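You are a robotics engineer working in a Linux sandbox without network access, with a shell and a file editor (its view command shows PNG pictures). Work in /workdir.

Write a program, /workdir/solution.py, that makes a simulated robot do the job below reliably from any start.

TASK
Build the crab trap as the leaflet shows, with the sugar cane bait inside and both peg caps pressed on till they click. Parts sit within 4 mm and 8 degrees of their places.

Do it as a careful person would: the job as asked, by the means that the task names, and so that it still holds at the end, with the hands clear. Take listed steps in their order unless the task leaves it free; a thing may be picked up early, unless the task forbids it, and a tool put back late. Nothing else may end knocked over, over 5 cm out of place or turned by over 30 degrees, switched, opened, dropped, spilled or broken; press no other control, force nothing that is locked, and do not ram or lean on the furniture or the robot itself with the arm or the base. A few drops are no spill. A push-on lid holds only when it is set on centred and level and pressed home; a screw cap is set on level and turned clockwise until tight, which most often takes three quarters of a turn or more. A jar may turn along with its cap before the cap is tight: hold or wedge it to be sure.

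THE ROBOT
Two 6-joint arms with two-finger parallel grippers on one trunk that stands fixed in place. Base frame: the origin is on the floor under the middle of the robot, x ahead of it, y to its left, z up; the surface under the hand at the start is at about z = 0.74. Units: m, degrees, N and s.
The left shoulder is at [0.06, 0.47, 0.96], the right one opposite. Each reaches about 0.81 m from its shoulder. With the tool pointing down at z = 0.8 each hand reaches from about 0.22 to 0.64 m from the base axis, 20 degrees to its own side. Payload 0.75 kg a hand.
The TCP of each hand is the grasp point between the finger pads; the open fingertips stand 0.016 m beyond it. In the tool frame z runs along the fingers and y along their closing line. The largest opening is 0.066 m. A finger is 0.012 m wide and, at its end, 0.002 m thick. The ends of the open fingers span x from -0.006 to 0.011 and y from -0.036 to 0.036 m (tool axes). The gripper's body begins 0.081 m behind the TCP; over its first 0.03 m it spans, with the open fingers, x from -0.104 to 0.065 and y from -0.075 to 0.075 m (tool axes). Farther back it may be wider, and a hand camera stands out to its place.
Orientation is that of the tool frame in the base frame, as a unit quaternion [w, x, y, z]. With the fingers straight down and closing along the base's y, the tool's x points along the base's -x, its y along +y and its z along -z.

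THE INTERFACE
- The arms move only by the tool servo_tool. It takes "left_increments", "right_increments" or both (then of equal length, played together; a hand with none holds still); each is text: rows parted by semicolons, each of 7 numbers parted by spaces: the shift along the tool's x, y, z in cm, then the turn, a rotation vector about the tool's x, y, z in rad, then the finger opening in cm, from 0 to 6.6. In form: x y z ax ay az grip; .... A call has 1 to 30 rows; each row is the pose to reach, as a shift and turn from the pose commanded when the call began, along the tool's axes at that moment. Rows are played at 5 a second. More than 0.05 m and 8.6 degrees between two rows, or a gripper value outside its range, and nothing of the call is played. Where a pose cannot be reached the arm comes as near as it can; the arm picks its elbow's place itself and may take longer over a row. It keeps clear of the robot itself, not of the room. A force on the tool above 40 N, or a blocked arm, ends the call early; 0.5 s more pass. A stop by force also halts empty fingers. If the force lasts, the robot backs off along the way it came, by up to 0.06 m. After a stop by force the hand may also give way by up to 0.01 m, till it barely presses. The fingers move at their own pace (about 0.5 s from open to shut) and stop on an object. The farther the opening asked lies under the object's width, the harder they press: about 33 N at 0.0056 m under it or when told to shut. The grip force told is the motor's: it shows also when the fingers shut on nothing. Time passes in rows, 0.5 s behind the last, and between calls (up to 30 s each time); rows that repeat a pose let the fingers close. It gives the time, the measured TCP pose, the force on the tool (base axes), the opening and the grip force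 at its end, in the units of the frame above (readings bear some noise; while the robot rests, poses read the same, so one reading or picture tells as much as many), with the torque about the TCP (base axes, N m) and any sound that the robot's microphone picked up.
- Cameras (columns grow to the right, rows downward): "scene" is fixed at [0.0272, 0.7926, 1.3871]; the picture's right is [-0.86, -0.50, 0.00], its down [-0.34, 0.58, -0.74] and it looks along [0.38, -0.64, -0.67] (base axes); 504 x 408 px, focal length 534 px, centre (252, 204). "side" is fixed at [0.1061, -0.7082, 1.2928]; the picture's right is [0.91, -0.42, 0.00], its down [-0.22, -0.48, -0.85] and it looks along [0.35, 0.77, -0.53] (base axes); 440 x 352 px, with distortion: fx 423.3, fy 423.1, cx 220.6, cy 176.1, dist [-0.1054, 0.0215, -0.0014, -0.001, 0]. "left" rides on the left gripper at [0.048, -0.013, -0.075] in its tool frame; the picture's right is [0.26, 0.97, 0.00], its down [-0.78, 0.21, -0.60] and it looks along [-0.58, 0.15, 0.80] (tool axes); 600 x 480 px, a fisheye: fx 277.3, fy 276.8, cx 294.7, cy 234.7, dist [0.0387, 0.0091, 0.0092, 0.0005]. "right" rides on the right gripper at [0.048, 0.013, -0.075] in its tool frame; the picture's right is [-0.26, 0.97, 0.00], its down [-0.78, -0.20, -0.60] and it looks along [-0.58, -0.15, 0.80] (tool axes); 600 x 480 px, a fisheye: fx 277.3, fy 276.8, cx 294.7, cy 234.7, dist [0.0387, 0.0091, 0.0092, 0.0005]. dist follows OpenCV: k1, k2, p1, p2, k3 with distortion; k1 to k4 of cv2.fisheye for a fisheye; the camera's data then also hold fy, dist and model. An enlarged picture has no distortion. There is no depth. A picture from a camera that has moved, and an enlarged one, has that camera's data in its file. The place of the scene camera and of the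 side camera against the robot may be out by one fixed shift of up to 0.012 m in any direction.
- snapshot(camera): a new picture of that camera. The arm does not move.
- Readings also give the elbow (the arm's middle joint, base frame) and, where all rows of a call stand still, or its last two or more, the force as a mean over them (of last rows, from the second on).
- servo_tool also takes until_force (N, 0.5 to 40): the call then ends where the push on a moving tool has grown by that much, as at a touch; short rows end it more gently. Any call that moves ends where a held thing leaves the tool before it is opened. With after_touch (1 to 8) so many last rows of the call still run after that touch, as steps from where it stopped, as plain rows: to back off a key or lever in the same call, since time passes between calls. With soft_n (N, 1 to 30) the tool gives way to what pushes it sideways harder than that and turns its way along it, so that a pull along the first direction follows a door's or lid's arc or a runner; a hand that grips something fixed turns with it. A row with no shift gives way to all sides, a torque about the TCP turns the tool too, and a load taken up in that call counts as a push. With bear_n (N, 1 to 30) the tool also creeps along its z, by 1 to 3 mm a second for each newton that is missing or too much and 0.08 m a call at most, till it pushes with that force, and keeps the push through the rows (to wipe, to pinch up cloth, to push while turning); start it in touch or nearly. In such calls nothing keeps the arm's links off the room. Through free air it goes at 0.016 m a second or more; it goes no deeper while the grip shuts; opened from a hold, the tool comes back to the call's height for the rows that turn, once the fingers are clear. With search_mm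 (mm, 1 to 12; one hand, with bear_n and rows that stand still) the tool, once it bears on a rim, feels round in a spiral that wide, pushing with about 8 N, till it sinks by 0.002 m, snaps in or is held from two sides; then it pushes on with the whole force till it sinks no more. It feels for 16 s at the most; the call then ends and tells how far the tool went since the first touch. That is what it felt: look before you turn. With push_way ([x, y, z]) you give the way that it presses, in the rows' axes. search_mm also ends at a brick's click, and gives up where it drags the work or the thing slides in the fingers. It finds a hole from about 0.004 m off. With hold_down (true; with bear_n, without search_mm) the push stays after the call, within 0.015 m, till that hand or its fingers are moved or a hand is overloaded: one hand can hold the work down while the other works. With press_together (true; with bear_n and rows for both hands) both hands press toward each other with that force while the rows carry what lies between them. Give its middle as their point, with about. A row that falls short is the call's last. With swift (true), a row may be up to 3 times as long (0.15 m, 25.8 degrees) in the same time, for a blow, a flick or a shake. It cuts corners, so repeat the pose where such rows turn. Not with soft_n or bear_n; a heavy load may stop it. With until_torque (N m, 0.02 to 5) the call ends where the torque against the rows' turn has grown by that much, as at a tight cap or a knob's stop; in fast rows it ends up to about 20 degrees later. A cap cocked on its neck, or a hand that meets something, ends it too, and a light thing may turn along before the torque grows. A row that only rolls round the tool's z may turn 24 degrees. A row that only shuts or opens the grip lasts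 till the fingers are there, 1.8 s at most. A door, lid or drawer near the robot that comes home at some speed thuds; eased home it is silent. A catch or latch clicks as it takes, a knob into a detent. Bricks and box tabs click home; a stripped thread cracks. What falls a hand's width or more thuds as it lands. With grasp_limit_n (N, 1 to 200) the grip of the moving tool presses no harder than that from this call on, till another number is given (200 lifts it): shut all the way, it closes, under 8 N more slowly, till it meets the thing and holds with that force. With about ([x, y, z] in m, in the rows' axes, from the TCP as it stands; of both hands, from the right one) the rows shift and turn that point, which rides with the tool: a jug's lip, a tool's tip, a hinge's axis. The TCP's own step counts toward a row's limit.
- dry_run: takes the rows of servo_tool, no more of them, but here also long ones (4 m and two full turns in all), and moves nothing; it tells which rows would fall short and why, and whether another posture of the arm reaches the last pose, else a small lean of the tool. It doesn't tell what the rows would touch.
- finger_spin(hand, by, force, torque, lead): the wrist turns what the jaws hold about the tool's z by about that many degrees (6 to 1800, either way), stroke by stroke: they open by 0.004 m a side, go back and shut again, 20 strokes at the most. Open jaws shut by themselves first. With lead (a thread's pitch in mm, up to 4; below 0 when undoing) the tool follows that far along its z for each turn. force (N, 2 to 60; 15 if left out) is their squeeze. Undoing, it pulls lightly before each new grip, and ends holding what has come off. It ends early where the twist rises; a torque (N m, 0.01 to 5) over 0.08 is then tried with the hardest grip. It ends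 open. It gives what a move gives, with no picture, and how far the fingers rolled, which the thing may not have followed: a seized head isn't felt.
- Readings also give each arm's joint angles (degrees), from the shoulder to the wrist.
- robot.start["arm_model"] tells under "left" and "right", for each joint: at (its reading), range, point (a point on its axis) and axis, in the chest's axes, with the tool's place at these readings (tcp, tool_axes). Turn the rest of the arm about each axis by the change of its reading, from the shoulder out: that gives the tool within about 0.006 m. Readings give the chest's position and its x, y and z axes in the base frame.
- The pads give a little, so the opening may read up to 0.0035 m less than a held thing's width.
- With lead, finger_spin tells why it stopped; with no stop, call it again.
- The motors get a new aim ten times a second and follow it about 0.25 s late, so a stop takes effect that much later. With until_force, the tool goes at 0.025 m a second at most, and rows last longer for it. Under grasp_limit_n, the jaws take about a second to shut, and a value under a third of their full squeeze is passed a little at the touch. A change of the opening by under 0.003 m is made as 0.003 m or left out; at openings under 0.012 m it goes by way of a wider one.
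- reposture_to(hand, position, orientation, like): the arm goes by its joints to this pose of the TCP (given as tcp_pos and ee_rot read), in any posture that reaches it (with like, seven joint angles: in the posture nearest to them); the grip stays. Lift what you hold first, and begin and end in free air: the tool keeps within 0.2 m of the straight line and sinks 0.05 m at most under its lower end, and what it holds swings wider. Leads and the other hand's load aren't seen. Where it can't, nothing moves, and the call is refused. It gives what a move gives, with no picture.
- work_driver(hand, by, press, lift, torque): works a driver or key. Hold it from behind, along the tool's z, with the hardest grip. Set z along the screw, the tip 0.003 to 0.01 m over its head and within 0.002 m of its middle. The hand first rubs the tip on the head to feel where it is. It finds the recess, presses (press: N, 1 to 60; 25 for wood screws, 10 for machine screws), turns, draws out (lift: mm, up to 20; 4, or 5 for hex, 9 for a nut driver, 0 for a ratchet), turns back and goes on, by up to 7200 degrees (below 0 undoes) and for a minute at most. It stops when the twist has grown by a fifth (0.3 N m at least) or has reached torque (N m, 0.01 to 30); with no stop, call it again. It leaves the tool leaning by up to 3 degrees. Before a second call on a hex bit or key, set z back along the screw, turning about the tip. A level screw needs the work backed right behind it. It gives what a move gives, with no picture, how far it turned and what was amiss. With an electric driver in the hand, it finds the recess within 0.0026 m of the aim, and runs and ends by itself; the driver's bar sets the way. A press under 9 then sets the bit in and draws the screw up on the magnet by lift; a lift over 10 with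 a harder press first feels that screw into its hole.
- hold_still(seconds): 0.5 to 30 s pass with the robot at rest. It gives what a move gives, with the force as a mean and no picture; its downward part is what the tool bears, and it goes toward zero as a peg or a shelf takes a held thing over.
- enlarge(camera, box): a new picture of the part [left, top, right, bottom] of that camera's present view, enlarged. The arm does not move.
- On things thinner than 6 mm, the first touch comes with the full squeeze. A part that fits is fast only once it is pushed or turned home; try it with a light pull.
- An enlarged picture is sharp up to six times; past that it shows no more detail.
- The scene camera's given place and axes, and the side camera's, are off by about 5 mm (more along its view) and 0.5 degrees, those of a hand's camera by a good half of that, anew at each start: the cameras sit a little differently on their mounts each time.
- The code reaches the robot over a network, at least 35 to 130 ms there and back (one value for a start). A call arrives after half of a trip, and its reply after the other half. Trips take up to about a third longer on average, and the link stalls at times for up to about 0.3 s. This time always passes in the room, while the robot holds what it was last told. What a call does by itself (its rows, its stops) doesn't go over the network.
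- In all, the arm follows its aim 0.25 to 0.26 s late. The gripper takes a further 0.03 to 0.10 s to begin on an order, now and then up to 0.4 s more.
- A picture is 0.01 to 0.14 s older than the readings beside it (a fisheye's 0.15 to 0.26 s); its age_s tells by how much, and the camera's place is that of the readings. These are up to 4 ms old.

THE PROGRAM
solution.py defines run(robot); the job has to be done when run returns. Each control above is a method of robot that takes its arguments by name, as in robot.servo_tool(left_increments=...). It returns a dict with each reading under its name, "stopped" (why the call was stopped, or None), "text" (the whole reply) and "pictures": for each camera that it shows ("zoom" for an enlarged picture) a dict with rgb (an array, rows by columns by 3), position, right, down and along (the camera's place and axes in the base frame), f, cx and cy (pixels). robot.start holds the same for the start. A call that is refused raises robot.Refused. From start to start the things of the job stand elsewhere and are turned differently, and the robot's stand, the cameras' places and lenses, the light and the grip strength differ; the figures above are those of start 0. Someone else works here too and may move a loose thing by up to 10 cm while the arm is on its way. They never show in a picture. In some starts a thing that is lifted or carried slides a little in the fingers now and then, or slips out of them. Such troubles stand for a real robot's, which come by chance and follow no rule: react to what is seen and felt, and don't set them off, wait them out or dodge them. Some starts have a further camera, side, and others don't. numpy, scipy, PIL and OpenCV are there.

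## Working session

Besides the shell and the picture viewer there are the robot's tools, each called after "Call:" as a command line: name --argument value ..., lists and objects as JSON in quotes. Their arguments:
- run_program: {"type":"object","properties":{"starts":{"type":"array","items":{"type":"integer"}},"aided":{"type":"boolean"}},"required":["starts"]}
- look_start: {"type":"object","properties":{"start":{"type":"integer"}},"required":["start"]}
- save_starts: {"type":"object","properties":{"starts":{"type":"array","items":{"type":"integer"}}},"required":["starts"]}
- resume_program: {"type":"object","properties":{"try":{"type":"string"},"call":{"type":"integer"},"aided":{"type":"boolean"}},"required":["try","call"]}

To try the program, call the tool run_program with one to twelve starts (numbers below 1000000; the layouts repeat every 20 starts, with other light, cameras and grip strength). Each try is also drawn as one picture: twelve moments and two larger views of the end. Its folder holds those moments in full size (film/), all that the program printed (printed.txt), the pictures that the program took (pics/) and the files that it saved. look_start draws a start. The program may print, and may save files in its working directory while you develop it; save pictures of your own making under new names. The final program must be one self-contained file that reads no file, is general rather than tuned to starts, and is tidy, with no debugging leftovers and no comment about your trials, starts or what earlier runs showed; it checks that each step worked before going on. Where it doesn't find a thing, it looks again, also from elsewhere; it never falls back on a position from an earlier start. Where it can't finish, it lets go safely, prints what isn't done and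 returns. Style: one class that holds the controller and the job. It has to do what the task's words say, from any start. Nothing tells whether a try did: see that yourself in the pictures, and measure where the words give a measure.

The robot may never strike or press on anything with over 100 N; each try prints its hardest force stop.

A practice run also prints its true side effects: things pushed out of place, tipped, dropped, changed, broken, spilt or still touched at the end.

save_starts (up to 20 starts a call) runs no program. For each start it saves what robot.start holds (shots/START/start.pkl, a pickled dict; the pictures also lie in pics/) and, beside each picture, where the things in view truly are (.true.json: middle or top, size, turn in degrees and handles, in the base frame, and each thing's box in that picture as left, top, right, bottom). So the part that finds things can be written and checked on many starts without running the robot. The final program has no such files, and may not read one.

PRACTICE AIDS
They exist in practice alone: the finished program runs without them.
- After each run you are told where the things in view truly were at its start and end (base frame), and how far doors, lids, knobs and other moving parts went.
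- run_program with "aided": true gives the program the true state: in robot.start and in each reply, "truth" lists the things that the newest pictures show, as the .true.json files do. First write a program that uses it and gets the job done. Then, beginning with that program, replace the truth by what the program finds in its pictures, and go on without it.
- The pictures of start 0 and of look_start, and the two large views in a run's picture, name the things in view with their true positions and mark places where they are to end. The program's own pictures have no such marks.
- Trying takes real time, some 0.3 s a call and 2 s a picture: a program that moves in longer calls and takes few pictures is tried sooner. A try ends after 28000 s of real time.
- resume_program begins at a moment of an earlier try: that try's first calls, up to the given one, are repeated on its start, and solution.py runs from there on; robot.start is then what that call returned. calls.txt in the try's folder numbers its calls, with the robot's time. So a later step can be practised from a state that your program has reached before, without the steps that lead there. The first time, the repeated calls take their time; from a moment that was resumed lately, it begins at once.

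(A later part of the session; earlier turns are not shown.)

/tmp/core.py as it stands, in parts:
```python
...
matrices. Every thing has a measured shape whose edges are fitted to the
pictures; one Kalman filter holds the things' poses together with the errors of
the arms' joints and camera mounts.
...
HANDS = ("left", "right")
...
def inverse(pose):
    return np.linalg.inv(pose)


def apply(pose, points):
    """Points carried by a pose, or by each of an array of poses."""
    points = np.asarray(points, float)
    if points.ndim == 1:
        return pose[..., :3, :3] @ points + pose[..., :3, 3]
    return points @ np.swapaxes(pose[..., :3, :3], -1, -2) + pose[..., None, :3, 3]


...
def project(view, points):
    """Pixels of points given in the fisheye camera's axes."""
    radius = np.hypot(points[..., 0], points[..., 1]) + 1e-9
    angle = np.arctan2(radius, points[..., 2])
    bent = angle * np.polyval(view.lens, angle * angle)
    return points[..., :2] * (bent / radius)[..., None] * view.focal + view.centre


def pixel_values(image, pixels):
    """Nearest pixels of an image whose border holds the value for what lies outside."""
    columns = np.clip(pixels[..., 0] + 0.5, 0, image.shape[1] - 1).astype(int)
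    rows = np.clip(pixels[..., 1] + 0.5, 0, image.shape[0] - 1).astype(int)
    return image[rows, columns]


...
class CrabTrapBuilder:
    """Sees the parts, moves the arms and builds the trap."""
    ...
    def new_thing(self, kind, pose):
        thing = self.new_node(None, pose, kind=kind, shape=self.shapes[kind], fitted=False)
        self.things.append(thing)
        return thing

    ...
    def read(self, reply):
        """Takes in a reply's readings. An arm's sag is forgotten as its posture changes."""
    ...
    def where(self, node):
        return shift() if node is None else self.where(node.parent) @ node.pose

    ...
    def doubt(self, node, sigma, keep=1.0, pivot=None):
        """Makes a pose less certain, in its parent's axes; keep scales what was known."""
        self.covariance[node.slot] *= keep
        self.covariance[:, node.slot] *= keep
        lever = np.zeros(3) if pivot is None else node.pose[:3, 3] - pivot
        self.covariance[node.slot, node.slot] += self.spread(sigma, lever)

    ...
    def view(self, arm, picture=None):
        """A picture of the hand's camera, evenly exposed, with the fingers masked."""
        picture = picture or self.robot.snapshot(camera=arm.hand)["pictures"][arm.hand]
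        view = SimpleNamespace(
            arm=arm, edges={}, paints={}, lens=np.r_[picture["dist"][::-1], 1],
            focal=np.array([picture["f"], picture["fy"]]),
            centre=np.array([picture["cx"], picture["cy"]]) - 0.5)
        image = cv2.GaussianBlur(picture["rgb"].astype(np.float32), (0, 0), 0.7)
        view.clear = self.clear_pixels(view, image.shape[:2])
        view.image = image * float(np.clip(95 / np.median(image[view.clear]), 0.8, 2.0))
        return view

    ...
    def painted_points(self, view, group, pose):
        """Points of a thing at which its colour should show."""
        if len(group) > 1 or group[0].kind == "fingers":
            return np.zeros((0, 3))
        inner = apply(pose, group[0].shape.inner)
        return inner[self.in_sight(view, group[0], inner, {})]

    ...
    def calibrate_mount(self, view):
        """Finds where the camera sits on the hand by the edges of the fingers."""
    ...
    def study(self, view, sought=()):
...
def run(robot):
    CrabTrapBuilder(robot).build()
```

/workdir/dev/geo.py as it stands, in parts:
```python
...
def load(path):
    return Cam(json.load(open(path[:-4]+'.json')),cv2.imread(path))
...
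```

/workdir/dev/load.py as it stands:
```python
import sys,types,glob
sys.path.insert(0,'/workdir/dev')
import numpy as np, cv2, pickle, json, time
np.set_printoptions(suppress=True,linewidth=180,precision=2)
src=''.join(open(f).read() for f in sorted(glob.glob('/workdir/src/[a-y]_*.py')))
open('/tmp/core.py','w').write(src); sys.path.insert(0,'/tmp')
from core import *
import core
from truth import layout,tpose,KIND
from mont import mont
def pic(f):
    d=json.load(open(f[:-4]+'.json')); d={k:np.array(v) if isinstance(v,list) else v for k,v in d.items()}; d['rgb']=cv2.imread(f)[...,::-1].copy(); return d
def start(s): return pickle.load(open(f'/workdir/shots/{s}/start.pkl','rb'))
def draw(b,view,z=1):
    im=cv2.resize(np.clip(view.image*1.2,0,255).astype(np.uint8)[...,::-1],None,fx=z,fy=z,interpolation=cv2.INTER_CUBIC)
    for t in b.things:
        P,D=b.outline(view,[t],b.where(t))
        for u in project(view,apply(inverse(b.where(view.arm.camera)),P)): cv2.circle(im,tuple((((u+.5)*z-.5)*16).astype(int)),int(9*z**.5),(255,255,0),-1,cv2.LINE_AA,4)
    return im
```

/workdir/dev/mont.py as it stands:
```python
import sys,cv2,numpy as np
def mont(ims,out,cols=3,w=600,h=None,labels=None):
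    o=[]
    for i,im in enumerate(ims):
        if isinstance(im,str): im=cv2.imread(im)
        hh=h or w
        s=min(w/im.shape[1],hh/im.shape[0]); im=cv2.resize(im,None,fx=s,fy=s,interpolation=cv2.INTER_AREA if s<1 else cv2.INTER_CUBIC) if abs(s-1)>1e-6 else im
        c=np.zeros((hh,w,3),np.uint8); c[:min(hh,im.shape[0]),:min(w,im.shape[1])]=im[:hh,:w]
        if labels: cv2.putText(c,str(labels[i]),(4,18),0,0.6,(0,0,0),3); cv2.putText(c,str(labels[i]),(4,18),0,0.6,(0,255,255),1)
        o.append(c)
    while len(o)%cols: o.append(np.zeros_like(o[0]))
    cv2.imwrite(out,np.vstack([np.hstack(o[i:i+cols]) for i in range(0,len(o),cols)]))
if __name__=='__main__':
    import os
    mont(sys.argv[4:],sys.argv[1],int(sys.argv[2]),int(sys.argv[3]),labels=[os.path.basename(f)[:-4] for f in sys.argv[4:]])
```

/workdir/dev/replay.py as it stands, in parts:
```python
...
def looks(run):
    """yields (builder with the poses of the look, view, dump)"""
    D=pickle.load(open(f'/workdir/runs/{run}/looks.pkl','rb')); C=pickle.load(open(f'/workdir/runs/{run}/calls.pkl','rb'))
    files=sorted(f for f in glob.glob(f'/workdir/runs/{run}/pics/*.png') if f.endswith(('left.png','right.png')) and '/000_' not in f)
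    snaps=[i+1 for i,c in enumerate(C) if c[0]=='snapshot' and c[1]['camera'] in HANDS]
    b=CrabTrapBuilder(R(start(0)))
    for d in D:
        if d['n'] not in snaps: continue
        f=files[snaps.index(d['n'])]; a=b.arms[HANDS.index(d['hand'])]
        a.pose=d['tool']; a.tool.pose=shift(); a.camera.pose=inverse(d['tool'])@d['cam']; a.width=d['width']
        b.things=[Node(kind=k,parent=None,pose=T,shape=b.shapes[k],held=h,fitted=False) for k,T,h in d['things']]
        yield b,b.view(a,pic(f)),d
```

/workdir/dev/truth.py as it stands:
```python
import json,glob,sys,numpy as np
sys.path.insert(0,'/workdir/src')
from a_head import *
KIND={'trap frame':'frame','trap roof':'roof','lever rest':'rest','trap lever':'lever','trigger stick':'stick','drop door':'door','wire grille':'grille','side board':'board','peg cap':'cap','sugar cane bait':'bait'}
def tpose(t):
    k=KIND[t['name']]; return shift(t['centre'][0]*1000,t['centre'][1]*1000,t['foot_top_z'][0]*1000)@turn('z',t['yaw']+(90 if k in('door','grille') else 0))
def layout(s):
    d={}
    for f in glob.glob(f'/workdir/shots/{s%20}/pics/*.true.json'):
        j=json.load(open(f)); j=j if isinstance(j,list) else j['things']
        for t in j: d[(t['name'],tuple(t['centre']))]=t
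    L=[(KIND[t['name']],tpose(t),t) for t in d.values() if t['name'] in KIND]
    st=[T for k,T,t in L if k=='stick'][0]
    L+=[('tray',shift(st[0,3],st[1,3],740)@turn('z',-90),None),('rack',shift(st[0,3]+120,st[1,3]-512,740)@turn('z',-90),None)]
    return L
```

Call:
run_program --starts '[40,41,42,43,44,45,46,47,48,49]' --aided true

```text
start 40: the program ran to its end; ended at 21 s after 16 calls; force stops 0; side effects: none; picture: runs/018_start40/film.png
truly, at the start (base frame, m): trap frame middle [0.402, -0.008, 0.806], turned 19.0 degrees; sugar cane bait middle [0.347, 0.141, 0.76], turned -105.0 degrees; side board middle [0.388, -0.235, 0.785], turned -90.0 degrees; side board middle [0.45, -0.235, 0.785], turned -90.0 degrees; wire grille middle [0.512, -0.177, 0.785], turned 0.0 degrees; trap roof middle [0.49, 0.323, 0.753], turned -90.0 degrees; drop door middle [0.512, -0.293, 0.818], turned 0.0 degrees; lever rest middle [0.258, 0.49, 0.771], turned 63.0 degrees; trap lever middle [0.386, 0.319, 0.764], turned -90.0 degrees; trigger stick middle [0.33, 0.277, 0.807], turned -90.0 degrees; peg cap middle [0.489, 0.124, 0.75], turned 21.0 degrees; peg cap middle [0.307, 0.467, 0.75], turned -88.0 degrees; hummingbird feeder leaflet middle [0.671, -0.167, 0.873], turned 90.0 degrees; crab trap leaflet middle [0.669, 0.257, 0.873], turned -90.0 degrees; mainsail middle [0.566, -0.627, 0.851], turned 90.0 degrees
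truly, at the end (base frame, m): trap frame middle [0.402, -0.008, 0.806], turned 19.0 degrees; sugar cane bait middle [0.347, 0.141, 0.76], turned -105.0 degrees; side board middle [0.388, -0.235, 0.785], turned -90.0 degrees; side board middle [0.45, -0.235, 0.785], turned -90.0 degrees; wire grille middle [0.512, -0.177, 0.785], turned 0.0 degrees; trap roof middle [0.49, 0.323, 0.753], turned -90.0 degrees; drop door middle [0.512, -0.293, 0.818], turned 0.0 degrees; lever rest middle [0.258, 0.49, 0.771], turned 63.0 degrees; trap lever middle [0.386, 0.319, 0.764], turned -90.0 degrees; trigger stick middle [0.33, 0.277, 0.807], turned -90.0 degrees; peg cap middle [0.489, 0.124, 0.75], turned 21.0 degrees; peg cap middle [0.307, 0.467, 0.75], turned -88.0 degrees; brass thumb nut middle [0.347, 0.55, 0.757], turned -90.0 degrees; brass thumb nut middle [0.4, 0.55, 0.757], turned -90.0 degrees; brass thumb nut middle [0.453, 0.55, 0.757], turned -90.0 degrees; cover batten middle [0.422, 0.622, 0.763], turned 0.0 degrees

start 41: the program ran to its end; ended at 20 s after 16 calls; force stops 0; side effects: none; picture: runs/018_start41/film.png
truly, at the start (base frame, m): trap frame middle [0.362, 0.044, 0.806], turned 122.0 degrees; sugar cane bait middle [0.284, 0.323, 0.752], turned 96.0 degrees; side board middle [0.388, -0.235, 0.785], turned -90.0 degrees; side board middle [0.45, -0.235, 0.785], turned -90.0 degrees; wire grille middle [0.512, -0.177, 0.785], turned 0.0 degrees; trap roof middle [0.49, 0.323, 0.753], turned -90.0 degrees; drop door middle [0.512, -0.293, 0.818], turned 0.0 degrees; lever rest middle [0.353, 0.368, 0.779], turned -178.0 degrees; trap lever middle [0.393, 0.318, 0.764], turned -92.0 degrees; trigger stick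 middle [0.33, 0.277, 0.807], turned -90.0 degrees; peg cap middle [0.39, 0.483, 0.75], turned 46.0 degrees; peg cap middle [0.271, 0.211, 0.75], turned 172.0 degrees; hummingbird feeder leaflet middle [0.671, -0.167, 0.873], turned 90.0 degrees; mainsail middle [0.566, -0.627, 0.851], turned 90.0 degrees
truly, at the end (base frame, m): trap frame middle [0.362, 0.044, 0.806], turned 122.0 degrees; sugar cane bait middle [0.284, 0.323, 0.752], turned 96.0 degrees; side board middle [0.388, -0.235, 0.785], turned -90.0 degrees; side board middle [0.45, -0.235, 0.785], turned -90.0 degrees; wire grille middle [0.512, -0.177, 0.785], turned 0.0 degrees; trap roof middle [0.49, 0.323, 0.753], turned -90.0 degrees; drop door middle [0.512, -0.293, 0.818], turned 0.0 degrees; lever rest middle [0.353, 0.368, 0.779], turned -178.0 degrees; trap lever middle [0.393, 0.318, 0.764], turned -92.0 degrees; trigger stick middle [0.33, 0.277, 0.807], turned -90.0 degrees; peg cap middle [0.39, 0.483, 0.75], turned 46.0 degrees; peg cap middle [0.271, 0.211, 0.75], turned 172.0 degrees; brass thumb nut middle [0.347, 0.55, 0.757], turned -90.0 degrees; brass thumb nut middle [0.4, 0.55, 0.757], turned -90.0 degrees; brass thumb nut middle [0.453, 0.55, 0.757], turned -90.0 degrees; cover batten middle [0.422, 0.622, 0.763], turned 0.0 degrees

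start 42: the program ran to its end; ended at 20 s after 16 calls; force stops 0; side effects: none; picture: runs/018_start42/film.png
truly, at the start (base frame, m): trap frame middle [0.561, 0.034, 0.806], turned -94.0 degrees; sugar cane bait middle [0.427, 0.066, 0.76], turned 60.0 degrees; side board middle [0.488, -0.235, 0.785], turned -90.0 degrees; side board middle [0.55, -0.235, 0.785], turned -90.0 degrees; wire grille middle [0.612, -0.177, 0.785], turned 0.0 degrees; trap roof middle [0.592, 0.345, 0.753], turned -90.0 degrees; drop door middle [0.612, -0.293, 0.818], turned 0.0 degrees; lever rest middle [0.436, 0.416, 0.779], turned 83.0 degrees; trap lever middle [0.491, 0.287, 0.764], turned -94.0 degrees; trigger stick middle [0.43, 0.277, 0.807], turned -90.0 degrees; peg cap middle [0.375, 0.315, 0.75], turned -13.0 degrees; peg cap middle [0.393, 0.132, 0.75], turned 166.0 degrees
truly, at the end (base frame, m): trap frame middle [0.561, 0.034, 0.806], turned -94.0 degrees; sugar cane bait middle [0.427, 0.066, 0.76], turned 60.0 degrees; side board middle [0.488, -0.235, 0.785], turned -90.0 degrees; side board middle [0.55, -0.235, 0.785], turned -90.0 degrees; wire grille middle [0.612, -0.177, 0.785], turned 0.0 degrees; trap roof middle [0.592, 0.345, 0.753], turned -90.0 degrees; drop door middle [0.612, -0.293, 0.818], turned 0.0 degrees; lever rest middle [0.436, 0.416, 0.779], turned 83.0 degrees; trap lever middle [0.491, 0.287, 0.764], turned -94.0 degrees; trigger stick middle [0.43, 0.277, 0.807], turned -90.0 degrees; peg cap middle [0.375, 0.315, 0.75], turned -13.0 degrees; peg cap middle [0.393, 0.132, 0.75], turned 166.0 degrees; brass thumb nut middle [0.447, 0.55, 0.757], turned -90.0 degrees; brass thumb nut middle [0.5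, 0.55, 0.757], turned -90.0 degrees; cover batten middle [0.522, 0.622, 0.763], turned 0.0 degrees; brass thumb nut middle [0.553, 0.55, 0.757], turned -90.0 degrees

start 43: the program ran to its end; ended at 21 s after 16 calls; force stops 0; side effects: none; picture: runs/018_start43/film.png
truly, at the start (base frame, m): trap frame middle [0.377, 0.099, 0.806], turned -81.0 degrees; sugar cane bait middle [0.275, 0.531, 0.76], turned 87.0 degrees; side board middle [0.338, -0.185, 0.785], turned -90.0 degrees; side board middle [0.4, -0.185, 0.785], turned -90.0 degrees; wire grille middle [0.462, -0.127, 0.785], turned 0.0 degrees; trap roof middle [0.44, 0.373, 0.753], turned -90.0 degrees; drop door middle [0.462, -0.243, 0.818], turned 0.0 degrees; lever rest middle [0.309, 0.278, 0.779], turned 69.0 degrees; trap lever middle [0.22, 0.514, 0.746], turned 86.0 degrees; trigger stick middle [0.28, 0.327, 0.807], turned -90.0 degrees; peg cap middle [0.422, 0.54, 0.75], turned -176.0 degrees; peg cap middle [0.233, 0.173, 0.75], turned 64.0 degrees; crab trap leaflet middle [0.619, 0.307, 0.873], turned -90.0 degrees; hummingbird feeder leaflet middle [0.621, -0.117, 0.873], turned 90.0 degrees
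truly, at the end (base frame, m): trap frame middle [0.377, 0.099, 0.806], turned -81.0 degrees; sugar cane bait middle [0.275, 0.531, 0.76], turned 87.0 degrees; side board middle [0.338, -0.185, 0.785], turned -90.0 degrees; side board middle [0.4, -0.185, 0.785], turned -90.0 degrees; wire grille middle [0.462, -0.127, 0.785], turned 0.0 degrees; trap roof middle [0.44, 0.373, 0.753], turned -90.0 degrees; drop door middle [0.462, -0.243, 0.818], turned 0.0 degrees; lever rest middle [0.309, 0.278, 0.779], turned 69.0 degrees; trap lever middle [0.22, 0.514, 0.746], turned 86.0 degrees; trigger stick middle [0.28, 0.327, 0.807], turned -90.0 degrees; peg cap middle [0.422, 0.54, 0.75], turned -176.0 degrees; peg cap middle [0.233, 0.173, 0.75], turned 64.0 degrees; brass thumb nut middle [0.297, 0.6, 0.757], turned -90.0 degrees; brass thumb nut middle [0.35, 0.6, 0.757], turned -90.0 degrees; brass thumb nut middle [0.403, 0.6, 0.757], turned -90.0 degrees; mainsail middle [0.516, -0.577, 0.851], turned 90.0 degrees

start 44: the program ran to its end; ended at 20 s after 16 calls; force stops 0; side effects: none; picture: runs/018_start44/film.png
truly, at the start (base frame, m): trap frame middle [0.432, 0.103, 0.806], turned -83.0 degrees; sugar cane bait middle [0.318, 0.135, 0.76], turned 58.0 degrees; side board middle [0.338, -0.185, 0.785], turned -90.0 degrees; side board middle [0.4, -0.185, 0.785], turned -90.0 degrees; wire grille middle [0.462, -0.127, 0.785], turned 0.0 degrees; trap roof middle [0.44, 0.373, 0.753], turned -90.0 degrees; drop door middle [0.462, -0.243, 0.818], turned 0.0 degrees; lever rest middle [0.211, 0.404, 0.771], turned -47.0 degrees; trap lever middle [0.336, 0.369, 0.764], turned -90.0 degrees; trigger stick middle [0.28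, 0.327, 0.807], turned -90.0 degrees; peg cap middle [0.243, 0.282, 0.75], turned 7.0 degrees; peg cap middle [0.228, 0.188, 0.75], turned 57.0 degrees; hummingbird feeder leaflet middle [0.621, -0.117, 0.873], turned 90.0 degrees; crab trap leaflet middle [0.619, 0.307, 0.873], turned -90.0 degrees; mainsail middle [0.516, -0.577, 0.851], turned 90.0 degrees
truly, at the end (base frame, m): trap frame middle [0.432, 0.103, 0.806], turned -83.0 degrees; sugar cane bait middle [0.318, 0.135, 0.76], turned 58.0 degrees; side board middle [0.338, -0.185, 0.785], turned -90.0 degrees; side board middle [0.4, -0.185, 0.785], turned -90.0 degrees; wire grille middle [0.462, -0.127, 0.785], turned 0.0 degrees; trap roof middle [0.44, 0.373, 0.753], turned -90.0 degrees; drop door middle [0.462, -0.243, 0.818], turned 0.0 degrees; lever rest middle [0.211, 0.404, 0.771], turned -47.0 degrees; trap lever middle [0.336, 0.369, 0.764], turned -90.0 degrees; trigger stick middle [0.28, 0.327, 0.807], turned -90.0 degrees; peg cap middle [0.243, 0.282, 0.75], turned 7.0 degrees; peg cap middle [0.228, 0.188, 0.75], turned 57.0 degrees; brass thumb nut middle [0.297, 0.6, 0.757], turned -90.0 degrees; brass thumb nut middle [0.35, 0.6, 0.757], turned -90.0 degrees; brass thumb nut middle [0.403, 0.6, 0.757], turned -90.0 degrees; mainsail middle [0.516, -0.577, 0.851], turned 90.0 degrees

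start 45: the program ran to its end; ended at 20 s after 16 calls; force stops 0; side effects: none; picture: runs/018_start45/film.png
truly, at the start (base frame, m): trap frame middle [0.411, -0.012, 0.806], turned -28.0 degrees; sugar cane bait middle [0.26, 0.289, 0.76], turned -106.0 degrees; side board middle [0.388, -0.285, 0.785], turned -90.0 degrees; side board middle [0.45, -0.285, 0.785], turned -90.0 degrees; wire grille middle [0.512, -0.227, 0.785], turned 0.0 degrees; trap roof middle [0.49, 0.273, 0.753], turned -90.0 degrees; drop door middle [0.512, -0.343, 0.818], turned 0.0 degrees; lever rest middle [0.254, 0.379, 0.771], turned 10.0 degrees; trap lever middle [0.386, 0.269, 0.764], turned -90.0 degrees; trigger stick middle [0.33, 0.227, 0.807], turned -90.0 degrees; peg cap middle [0.319, 0.436, 0.75], turned 27.0 degrees; peg cap middle [0.512, 0.126, 0.75], turned 89.0 degrees; hummingbird feeder leaflet middle [0.671, -0.217, 0.873], turned 90.0 degrees; crab trap leaflet middle [0.669, 0.207, 0.873], turned -90.0 degrees
truly, at the end (base frame, m): trap frame middle [0.411, -0.012, 0.806], turned -28.0 degrees; sugar cane bait middle [0.26, 0.289, 0.76], turned -106.0 degrees; side board middle [0.388, -0.285, 0.785], turned -90.0 degrees; side board middle [0.45, -0.285, 0.785], turned -90.0 degrees; wire grille middle [0.512, -0.227, 0.785], turned 0.0 degrees; trap roof middle [0.49, 0.273, 0.753], turned -90.0 degrees; drop door middle [0.512, -0.343, 0.818], turned 0.0 degrees; lever rest middle [0.254, 0.379, 0.771], turned 10.0 degrees; trap lever middle [0.386, 0.269, 0.764], turned -90.0 degrees; trigger stick middle [0.33, 0.227, 0.807], turned -90.0 degrees; peg cap middle [0.319, 0.436, 0.75], turned 27.0 degrees; peg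 cap middle [0.512, 0.126, 0.75], turned 89.0 degrees; brass thumb nut middle [0.347, 0.5, 0.757], turned -90.0 degrees; brass thumb nut middle [0.4, 0.5, 0.757], turned -90.0 degrees; cover batten middle [0.422, 0.572, 0.763], turned 0.0 degrees; brass thumb nut middle [0.453, 0.5, 0.757], turned -90.0 degrees

start 46: the program ran to its end; ended at 21 s after 16 calls; force stops 0; side effects: none; picture: runs/018_start46/film.png
truly, at the start (base frame, m): trap frame middle [0.509, 0.132, 0.806], turned -95.0 degrees; sugar cane bait middle [0.358, 0.235, 0.76], turned -106.0 degrees; side board middle [0.438, -0.135, 0.785], turned -90.0 degrees; side board middle [0.5, -0.135, 0.785], turned -90.0 degrees; wire grille middle [0.562, -0.077, 0.785], turned 0.0 degrees; trap roof middle [0.532, 0.492, 0.753], turned 96.0 degrees; drop door middle [0.562, -0.193, 0.818], turned 0.0 degrees; lever rest middle [0.327, 0.472, 0.771], turned -169.0 degrees; trap lever middle [0.436, 0.419, 0.764], turned -90.0 degrees; trigger stick middle [0.38, 0.377, 0.807], turned -90.0 degrees; peg cap middle [0.319, 0.284, 0.75], turned -57.0 degrees; peg cap middle [0.356, 0.582, 0.75], turned 40.0 degrees; crab trap leaflet middle [0.719, 0.357, 0.873], turned -90.0 degrees; hummingbird feeder leaflet middle [0.721, -0.067, 0.873], turned 90.0 degrees
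truly, at the end (base frame, m): trap frame middle [0.509, 0.132, 0.806], turned -95.0 degrees; sugar cane bait middle [0.358, 0.235, 0.76], turned -106.0 degrees; side board middle [0.438, -0.135, 0.785], turned -90.0 degrees; side board middle [0.5, -0.135, 0.785], turned -90.0 degrees; wire grille middle [0.562, -0.077, 0.785], turned 0.0 degrees; trap roof middle [0.532, 0.492, 0.753], turned 96.0 degrees; drop door middle [0.562, -0.193, 0.818], turned 0.0 degrees; lever rest middle [0.327, 0.472, 0.771], turned -169.0 degrees; trap lever middle [0.436, 0.419, 0.764], turned -90.0 degrees; trigger stick middle [0.38, 0.377, 0.807], turned -90.0 degrees; peg cap middle [0.319, 0.284, 0.75], turned -57.0 degrees; peg cap middle [0.356, 0.582, 0.75], turned 40.0 degrees; brass thumb nut middle [0.397, 0.65, 0.757], turned -90.0 degrees; brass thumb nut middle [0.45, 0.65, 0.757], turned -90.0 degrees; mainsail middle [0.617, -0.527, 0.851], turned 90.0 degrees; brass thumb nut middle [0.503, 0.65, 0.757], turned -90.0 degrees

start 47: the program ran to its end; ended at 20 s after 16 calls; force stops 0; side effects: none; picture: runs/018_start47/film.png
truly, at the start (base frame, m): trap frame middle [0.423, -0.009, 0.806], turned -80.0 degrees; sugar cane bait middle [0.3, 0.006, 0.76], turned -57.0 degrees; side board middle [0.388, -0.285, 0.785], turned -90.0 degrees; side board middle [0.45, -0.285, 0.785], turned -90.0 degrees; wire grille middle [0.512, -0.227, 0.785], turned 0.0 degrees; trap roof middle [0.493, 0.315, 0.753], turned -91.0 degrees; drop door middle [0.512, -0.343, 0.818], turned 0.0 degrees; lever rest middle [0.271, 0.123, 0.771], turned -154.0 degrees; trap lever middle [0.386, 0.269, 0.764], turned -90.0 degrees; trigger stick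 middle [0.33, 0.227, 0.807], turned -90.0 degrees; peg cap middle [0.27, 0.229, 0.75], turned 74.0 degrees; peg cap middle [0.278, 0.271, 0.75], turned 163.0 degrees; crab trap leaflet middle [0.669, 0.207, 0.873], turned -90.0 degrees; hummingbird feeder leaflet middle [0.671, -0.217, 0.873], turned 90.0 degrees
truly, at the end (base frame, m): trap frame middle [0.423, -0.009, 0.806], turned -80.0 degrees; sugar cane bait middle [0.3, 0.006, 0.76], turned -57.0 degrees; side board middle [0.388, -0.285, 0.785], turned -90.0 degrees; side board middle [0.45, -0.285, 0.785], turned -90.0 degrees; wire grille middle [0.512, -0.227, 0.785], turned 0.0 degrees; trap roof middle [0.493, 0.315, 0.753], turned -91.0 degrees; drop door middle [0.512, -0.343, 0.818], turned 0.0 degrees; lever rest middle [0.271, 0.123, 0.771], turned -154.0 degrees; trap lever middle [0.386, 0.269, 0.764], turned -90.0 degrees; trigger stick middle [0.33, 0.227, 0.807], turned -90.0 degrees; peg cap middle [0.27, 0.229, 0.75], turned 74.0 degrees; peg cap middle [0.278, 0.271, 0.75], turned 163.0 degrees; brass thumb nut middle [0.347, 0.5, 0.757], turned -90.0 degrees; brass thumb nut middle [0.4, 0.5, 0.757], turned -90.0 degrees; cover batten middle [0.422, 0.572, 0.763], turned 0.0 degrees; brass thumb nut middle [0.453, 0.5, 0.757], turned -90.0 degrees

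start 48: the program ran to its end; ended at 21 s after 16 calls; force stops 0; side effects: none; picture: runs/018_start48/film.png
truly, at the start (base frame, m): trap frame middle [0.51, 0.146, 0.806], turned -84.0 degrees; sugar cane bait middle [0.377, 0.147, 0.76], turned -23.0 degrees; side board middle [0.438, -0.135, 0.785], turned -90.0 degrees; side board middle [0.5, -0.135, 0.785], turned -90.0 degrees; wire grille middle [0.562, -0.077, 0.785], turned 0.0 degrees; trap roof middle [0.54, 0.423, 0.753], turned -90.0 degrees; drop door middle [0.562, -0.193, 0.818], turned 0.0 degrees; lever rest middle [0.317, 0.285, 0.771], turned -149.0 degrees; trap lever middle [0.436, 0.419, 0.764], turned -90.0 degrees; trigger stick middle [0.38, 0.377, 0.807], turned -90.0 degrees; peg cap middle [0.328, 0.392, 0.75], turned -52.0 degrees; peg cap middle [0.434, 0.56, 0.75], turned 8.0 degrees; crab trap leaflet middle [0.719, 0.357, 0.873], turned -90.0 degrees; hummingbird feeder leaflet middle [0.721, -0.067, 0.873], turned 90.0 degrees
truly, at the end (base frame, m): trap frame middle [0.51, 0.146, 0.806], turned -84.0 degrees; sugar cane bait middle [0.377, 0.147, 0.76], turned -23.0 degrees; side board middle [0.438, -0.135, 0.785], turned -90.0 degrees; side board middle [0.5, -0.135, 0.785], turned -90.0 degrees; wire grille middle [0.562, -0.077, 0.785], turned 0.0 degrees; trap roof middle [0.54, 0.423, 0.753], turned -90.0 degrees; drop door middle [0.562, -0.193, 0.818], turned 0.0 degrees; lever rest middle [0.317, 0.285, 0.771], turned -149.0 degrees; trap lever middle [0.436, 0.419, 0.764], turned -90.0 degrees; trigger stick middle [0.38, 0.377, 0.807], turned -90.0 degrees; peg cap middle [0.328, 0.392, 0.75], turned -52.0 degrees; peg cap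 middle [0.434, 0.56, 0.75], turned 8.0 degrees; brass thumb nut middle [0.397, 0.65, 0.757], turned -90.0 degrees; brass thumb nut middle [0.45, 0.65, 0.757], turned -90.0 degrees; mainsail middle [0.617, -0.527, 0.851], turned 90.0 degrees; brass thumb nut middle [0.503, 0.65, 0.757], turned -90.0 degrees

start 49: the program ran to its end; ended at 21 s after 16 calls; force stops 0; side effects: none; picture: runs/018_start49/film.png
truly, at the start (base frame, m): trap frame middle [0.43, 0.098, 0.806], turned 177.0 degrees; sugar cane bait middle [0.27, 0.137, 0.76], turned -51.0 degrees; side board middle [0.388, -0.235, 0.785], turned -90.0 degrees; side board middle [0.45, -0.235, 0.785], turned -90.0 degrees; wire grille middle [0.512, -0.177, 0.785], turned 0.0 degrees; trap roof middle [0.49, 0.323, 0.753], turned -90.0 degrees; drop door middle [0.512, -0.293, 0.818], turned 0.0 degrees; lever rest middle [0.259, 0.257, 0.771], turned -80.0 degrees; trap lever middle [0.386, 0.319, 0.764], turned -90.0 degrees; trigger stick middle [0.33, 0.277, 0.807], turned -90.0 degrees; peg cap middle [0.273, 0.418, 0.75], turned 158.0 degrees; peg cap middle [0.266, -0.002, 0.75], turned -33.0 degrees; crab trap leaflet middle [0.669, 0.257, 0.873], turned -90.0 degrees; hummingbird feeder leaflet middle [0.671, -0.167, 0.873], turned 90.0 degrees; brass thumb nut middle [0.4, 0.55, 0.757], turned -90.0 degrees; brass thumb nut middle [0.347, 0.55, 0.757], turned -90.0 degrees
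truly, at the end (base frame, m): trap frame middle [0.43, 0.098, 0.806], turned 177.0 degrees; sugar cane bait middle [0.27, 0.137, 0.76], turned -51.0 degrees; side board middle [0.388, -0.235, 0.785], turned -90.0 degrees; side board middle [0.45, -0.235, 0.785], turned -90.0 degrees; wire grille middle [0.512, -0.177, 0.785], turned 0.0 degrees; trap roof middle [0.49, 0.323, 0.753], turned -90.0 degrees; drop door middle [0.512, -0.293, 0.818], turned 0.0 degrees; lever rest middle [0.259, 0.257, 0.771], turned -80.0 degrees; trap lever middle [0.386, 0.319, 0.764], turned -90.0 degrees; trigger stick middle [0.33, 0.277, 0.807], turned -90.0 degrees; peg cap middle [0.273, 0.418, 0.75], turned 158.0 degrees; peg cap middle [0.266, -0.002, 0.75], turned -33.0 degrees; brass thumb nut middle [0.347, 0.55, 0.757], turned -90.0 degrees; brass thumb nut middle [0.4, 0.55, 0.757], turned -90.0 degrees; brass thumb nut middle [0.453, 0.55, 0.757], turned -90.0 degrees; cover batten middle [0.422, 0.622, 0.763], turned 0.0 degrees
```

```bash
cd /workdir && cat > dev/survey.py <<'E'
from load import *
import os
class R:
    def __init__(s,st): s.start=st
def shots(run):
    """builder, and a generator of views of a survey run"""
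    d=f'/workdir/runs/{run}'; s=int(run.split('start')[1]); st=pickle.load(open(f'/workdir/shots/{s}/start.pkl','rb'))
    C=pickle.load(open(d+'/calls.pkl','rb')); files=sorted(f for f in glob.glob(d+'/pics/*.png') if f.endswith(('left.png','right.png')) and '/000_' not in f)
    b=CrabTrapBuilder(R(st))
    for a in b.arms: b.calibrate_mount(b.view(a,st['pictures'][a.hand]))
    def views():
        i=0
        for name,kw,r in C:
            b.read(r)
            if name=='snapshot' and kw['camera'] in HANDS:
                yield b.view(b.arms[HANDS.index(kw['camera'])],pic(files[i])); i+=1
    return b,views(),s
E
ls runs/018_start40/pics | head -30
```

```text
000_left.json
000_left.png
000_right.json
000_right.png
000_scene.json
000_scene.png
000_side.json
000_side.png
003_right.json
003_right.png
006_right.json
006_right.png
008_right.json
008_right.png
012_left.json
012_left.png
014_left.json
014_left.png
017_left.json
017_left.png
019_left.json
019_left.png
```

Call:
save_starts --starts '[40,41,42,43,44,45,46,47,48,49]'

```text
shots/40: start.pkl, pics/000_scene.true.json, pics/000_right.true.json, pics/000_left.true.json, pics/000_side.true.json
shots/41: start.pkl, pics/000_scene.true.json, pics/000_right.true.json, pics/000_left.true.json, pics/000_side.true.json
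shots/42: start.pkl, pics/000_scene.true.json, pics/000_right.true.json, pics/000_left.true.json, pics/000_side.true.json
shots/43: start.pkl, pics/000_scene.true.json, pics/000_right.true.json, pics/000_left.true.json, pics/000_side.true.json
shots/44: start.pkl, pics/000_scene.true.json, pics/000_right.true.json, pics/000_left.true.json, pics/000_side.true.json
shots/45: start.pkl, pics/000_scene.true.json, pics/000_right.true.json, pics/000_left.true.json, pics/000_side.true.json
shots/46: start.pkl, pics/000_scene.true.json, pics/000_right.true.json, pics/000_left.true.json, pics/000_side.true.json
shots/47: start.pkl, pics/000_scene.true.json, pics/000_right.true.json, pics/000_left.true.json, pics/000_side.true.json
shots/48: start.pkl, pics/000_scene.true.json, pics/000_right.true.json, pics/000_left.true.json, pics/000_side.true.json
shots/49: start.pkl, pics/000_scene.true.json, pics/000_right.true.json, pics/000_left.true.json, pics/000_side.true.json
```

```bash
cd /workdir && python3 dev/mont.py pics/m.png 4 500 $(for s in 40 41 42 43 44 45 46 47 48 49; do ls runs/018_start$s/pics/*left.png | sed -n 3p; done; for s in 40 42 43 44 46 49; do ls runs/018_start$s/pics/*right.png | sed -n 2p; done)
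```

```text
(no output)
```

View /workdir/pics/m.png

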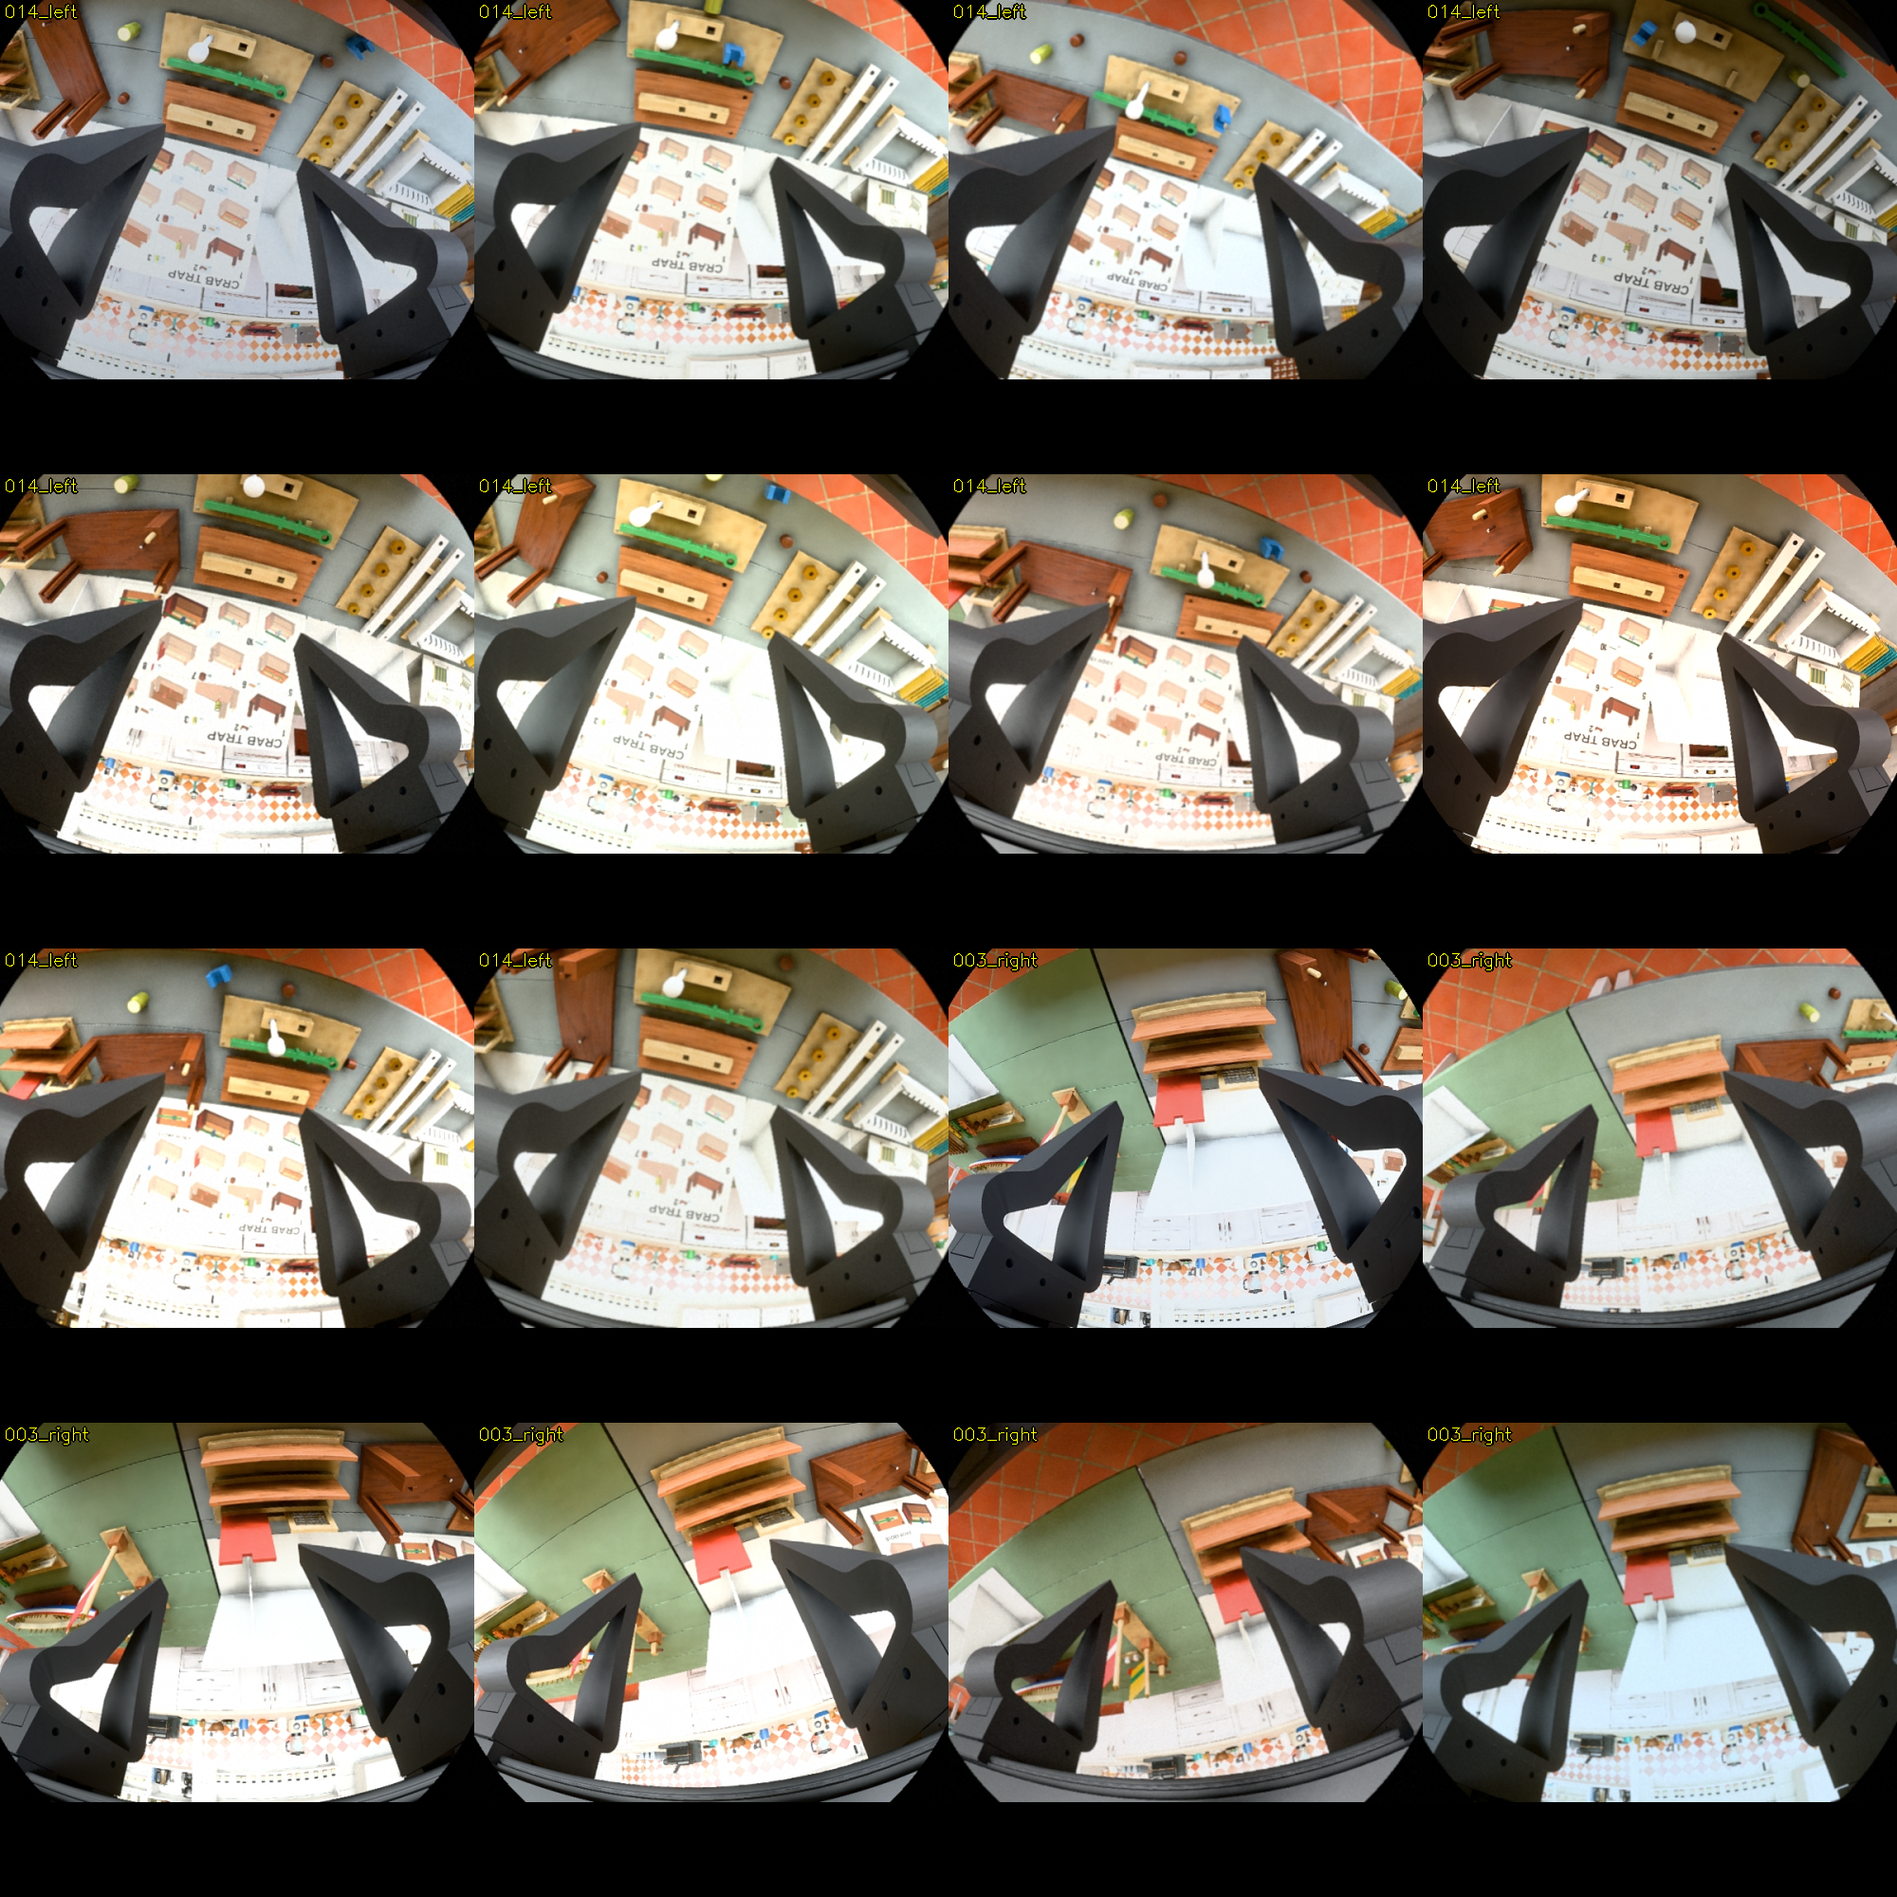

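```bash
cd /workdir && cat > dev/t_paint.py <<'E'
from survey import *
import collections
H=collections.defaultdict(list); E=collections.defaultdict(list)
def tp(k,T,t):
    if t and t['tilt']>45:
        return None
    return T
for s in range(40,50):
    b,views,_=shots('018_start%d'%s)
    for k,T,t in layout(s):
        if tp(k,T,t) is not None: b.doubt(b.new_thing(k,T),(1,1,.05,.02,.02,.7))
    def note(tag,*a):
        if tag=='fit' and a[2] and a[1][0].kind!='fingers':
            v,g,f=a; E[g[0].kind].append((f.edges,f.colour,f.count,f.surprise))
            if f.edges>.5:
                P=b.painted_points(v,g,f.pose)
                if len(P)>5:
                    hsv=cv2.cvtColor(v.image/255,cv2.COLOR_RGB2HSV); x=pixel_values(hsv,project(v,apply(inverse(b.where(v.arm.camera)),P))); x[:,0]-=360*(x[:,0]>300)
                    H[g[0].kind].append(np.percentile(x,(25,50,75),axis=0))
    b.note=note
    for v in views: b.study(v)
    print(s,[a.offsets.round(1).tolist() for a in b.arms])
for k in H:
    x=np.array(H[k]); e=np.array(E[k])
    print('%-6s'%k,len(x),'hue',np.percentile(x[:,0,0],2).round(),np.percentile(x[:,1,0],(2,50,98)).round(),np.percentile(x[:,2,0],98).round(),'sat',np.percentile(x[:,0,1],2).round(2),np.percentile(x[:,1,1],(2,50,98)).round(2),'val',np.percentile(x[:,1,2],(2,50,98)).round(2),'| edges',np.percentile(e[:,0],(5,25,50)),'col',np.percentile(e[:,1],(5,25,50)),'n',np.median(e[:,2]))
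E
time python3 dev/t_paint.py
```

```text
Traceback (most recent call last):
  File "/workdir/dev/t_paint.py", line 21, in <module>
    for v in views: b.study(v)
             ^^^^^
  File "/workdir/dev/survey.py", line 14, in views
    b.read(r)
    ~~~~~~^^^
  File "/tmp/core.py", line 594, in read
    q = joint_angles(arm.hand, self.read_pose(reply, arm.hand))
                               ~~~~~~~~~~~~~~^^^^^^^^^^^^^^^^^
  File "/tmp/core.py", line 585, in read_pose
    pose = shift(*np.array(reply[hand + "_tcp_pos"]) * 1000)
                           ~~~~~^^^^^^^^^^^^^^^^^^^
KeyError: 'left_tcp_pos'

real	0m1.966s
user	0m1.188s
sys	0m0.228s
```

```bash
cd /workdir && sed -i "s/            b.read(r)/            if name!='snapshot': b.read(r)/" dev/survey.py && time python3 dev/t_paint.py
```

```text
40 [[0.5, -0.1, -0.2, -1.1, 0.5, -0.7], [0.4, 0.6, -0.9, -1.7, 1.7, -4.5]]
41 [[-1.2, 0.3, -0.6, 3.2, 0.1, -0.0], [1.2, 0.2, -0.5, -2.3, -0.1, -3.9]]
42 [[-0.1, -0.0, -0.2, 0.1, 0.2, -4.7], [0.7, -0.2, -0.1, -0.7, -1.0, -1.2]]
43 [[1.2, -0.2, -0.5, -3.5, 0.5, -1.8], [1.5, 0.4, -0.8, -4.2, -0.0, -5.8]]
44 [[-1.0, -0.4, 0.1, 1.2, -1.6, 0.5], [-0.1, -0.7, 0.1, 1.7, -1.0, 5.3]]
45 [[0.9, -0.4, -0.1, -2.4, 0.2, -3.0], [1.0, 0.4, -0.6, -2.3, 0.4, -2.4]]
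46 [[-0.2, 0.3, -0.6, 0.8, 1.3, -1.7], [-2.0, -0.7, 0.4, 4.9, 0.3, 2.3]]
47 [[-0.8, 0.9, -1.1, 3.0, 1.4, -2.0], [-0.1, -0.0, -0.4, 0.6, 0.3, 3.5]]
48 [[-0.6, -0.5, 0.1, -0.3, -1.2, 5.2], [-0.0, -0.5, 0.1, 0.3, -0.8, 1.2]]
49 [[-1.1, -0.3, 0.0, 2.0, -1.0, -1.1], [-0.1, 0.3, -0.8, -0.2, 1.0, -3.7]]
frame  70 hue 19.0 [21. 23. 26.] 27.0 sat 0.56 [0.71 0.79 0.89] val [0.24 0.4  0.52] | edges [0.63 0.68 0.7 ] col [0.8  0.89 0.91] n 260.0
rack   55 hue 30.0 [33. 36. 41.] 45.0 sat 0.33 [0.36 0.56 0.82] val [0.21 0.45 0.72] | edges [0.49 0.59 0.67] col [0.68 0.78 0.84] n 223.0
roof   60 hue 24.0 [29. 36. 42.] 44.0 sat 0.32 [0.34 0.44 0.67] val [0.41 0.68 0.79] | edges [0.63 0.68 0.72] col [0.27 0.31 0.35] n 146.0
board  97 hue 21.0 [22. 24. 29.] 31.0 sat 0.46 [0.51 0.6  0.83] val [0.34 0.68 0.77] | edges [0.63 0.74 0.78] col [0.88 0.97 0.99] n 54.5
door   40 hue 0.0 [ 2.  8. 12.] 15.0 sat 0.4 [0.42 0.57 0.73] val [0.58 0.75 0.79] | edges [0.77 0.79 0.8 ] col [0.28 0.57 0.77] n 58.0
grille 47 hue 34.0 [36. 38. 51.] 56.0 sat 0.16 [0.24 0.36 0.5 ] val [0.48 0.74 0.79] | edges [0.62 0.67 0.73] col [0.56 0.73 0.83] n 57.0
cap    40 hue 17.0 [17. 23. 26.] 27.0 sat 0.48 [0.58 0.72 0.94] val [0.25 0.36 0.45] | edges [0.6  0.76 0.8 ] col [0.79 0.89 0.92] n 12.0
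tray   43 hue 32.0 [34. 38. 43.] 45.0 sat 0.33 [0.35 0.46 0.66] val [0.35 0.63 0.77] | edges [0.66 0.71 0.74] col [0.78 0.89 0.93] n 179.0
lever  42 hue 95.0 [ 99. 126. 138.] 139.0 sat 0.46 [0.47 0.53 0.88] val [0.16 0.49 0.62] | edges [0.7  0.72 0.73] col [0.79 0.97 0.99] n 106.5
stick  30 hue 31.0 [ 35.  53. 210.] 212.0 sat 0.0 [0.01 0.04 0.11] val [0.52 0.78 0.8 ] | edges [0.37 0.53 0.61] col [0.57 0.88 0.95] n 43.0
rest   31 hue 199.0 [201. 206. 209.] 210.0 sat 0.55 [0.63 0.74 0.84] val [0.25 0.45 0.7 ] | edges [0.68 0.7  0.73] col [0.9  0.97 0.99] n 43.0
bait   31 hue 46.0 [47. 57. 64.] 67.0 sat 0.16 [0.24 0.5  0.9 ] val [0.21 0.6  0.74] | edges [0.68 0.72 0.73] col [0.24 0.46 0.56] n 32.0
real	0m23.037s
user	0m21.443s
sys	0m0.985s
```

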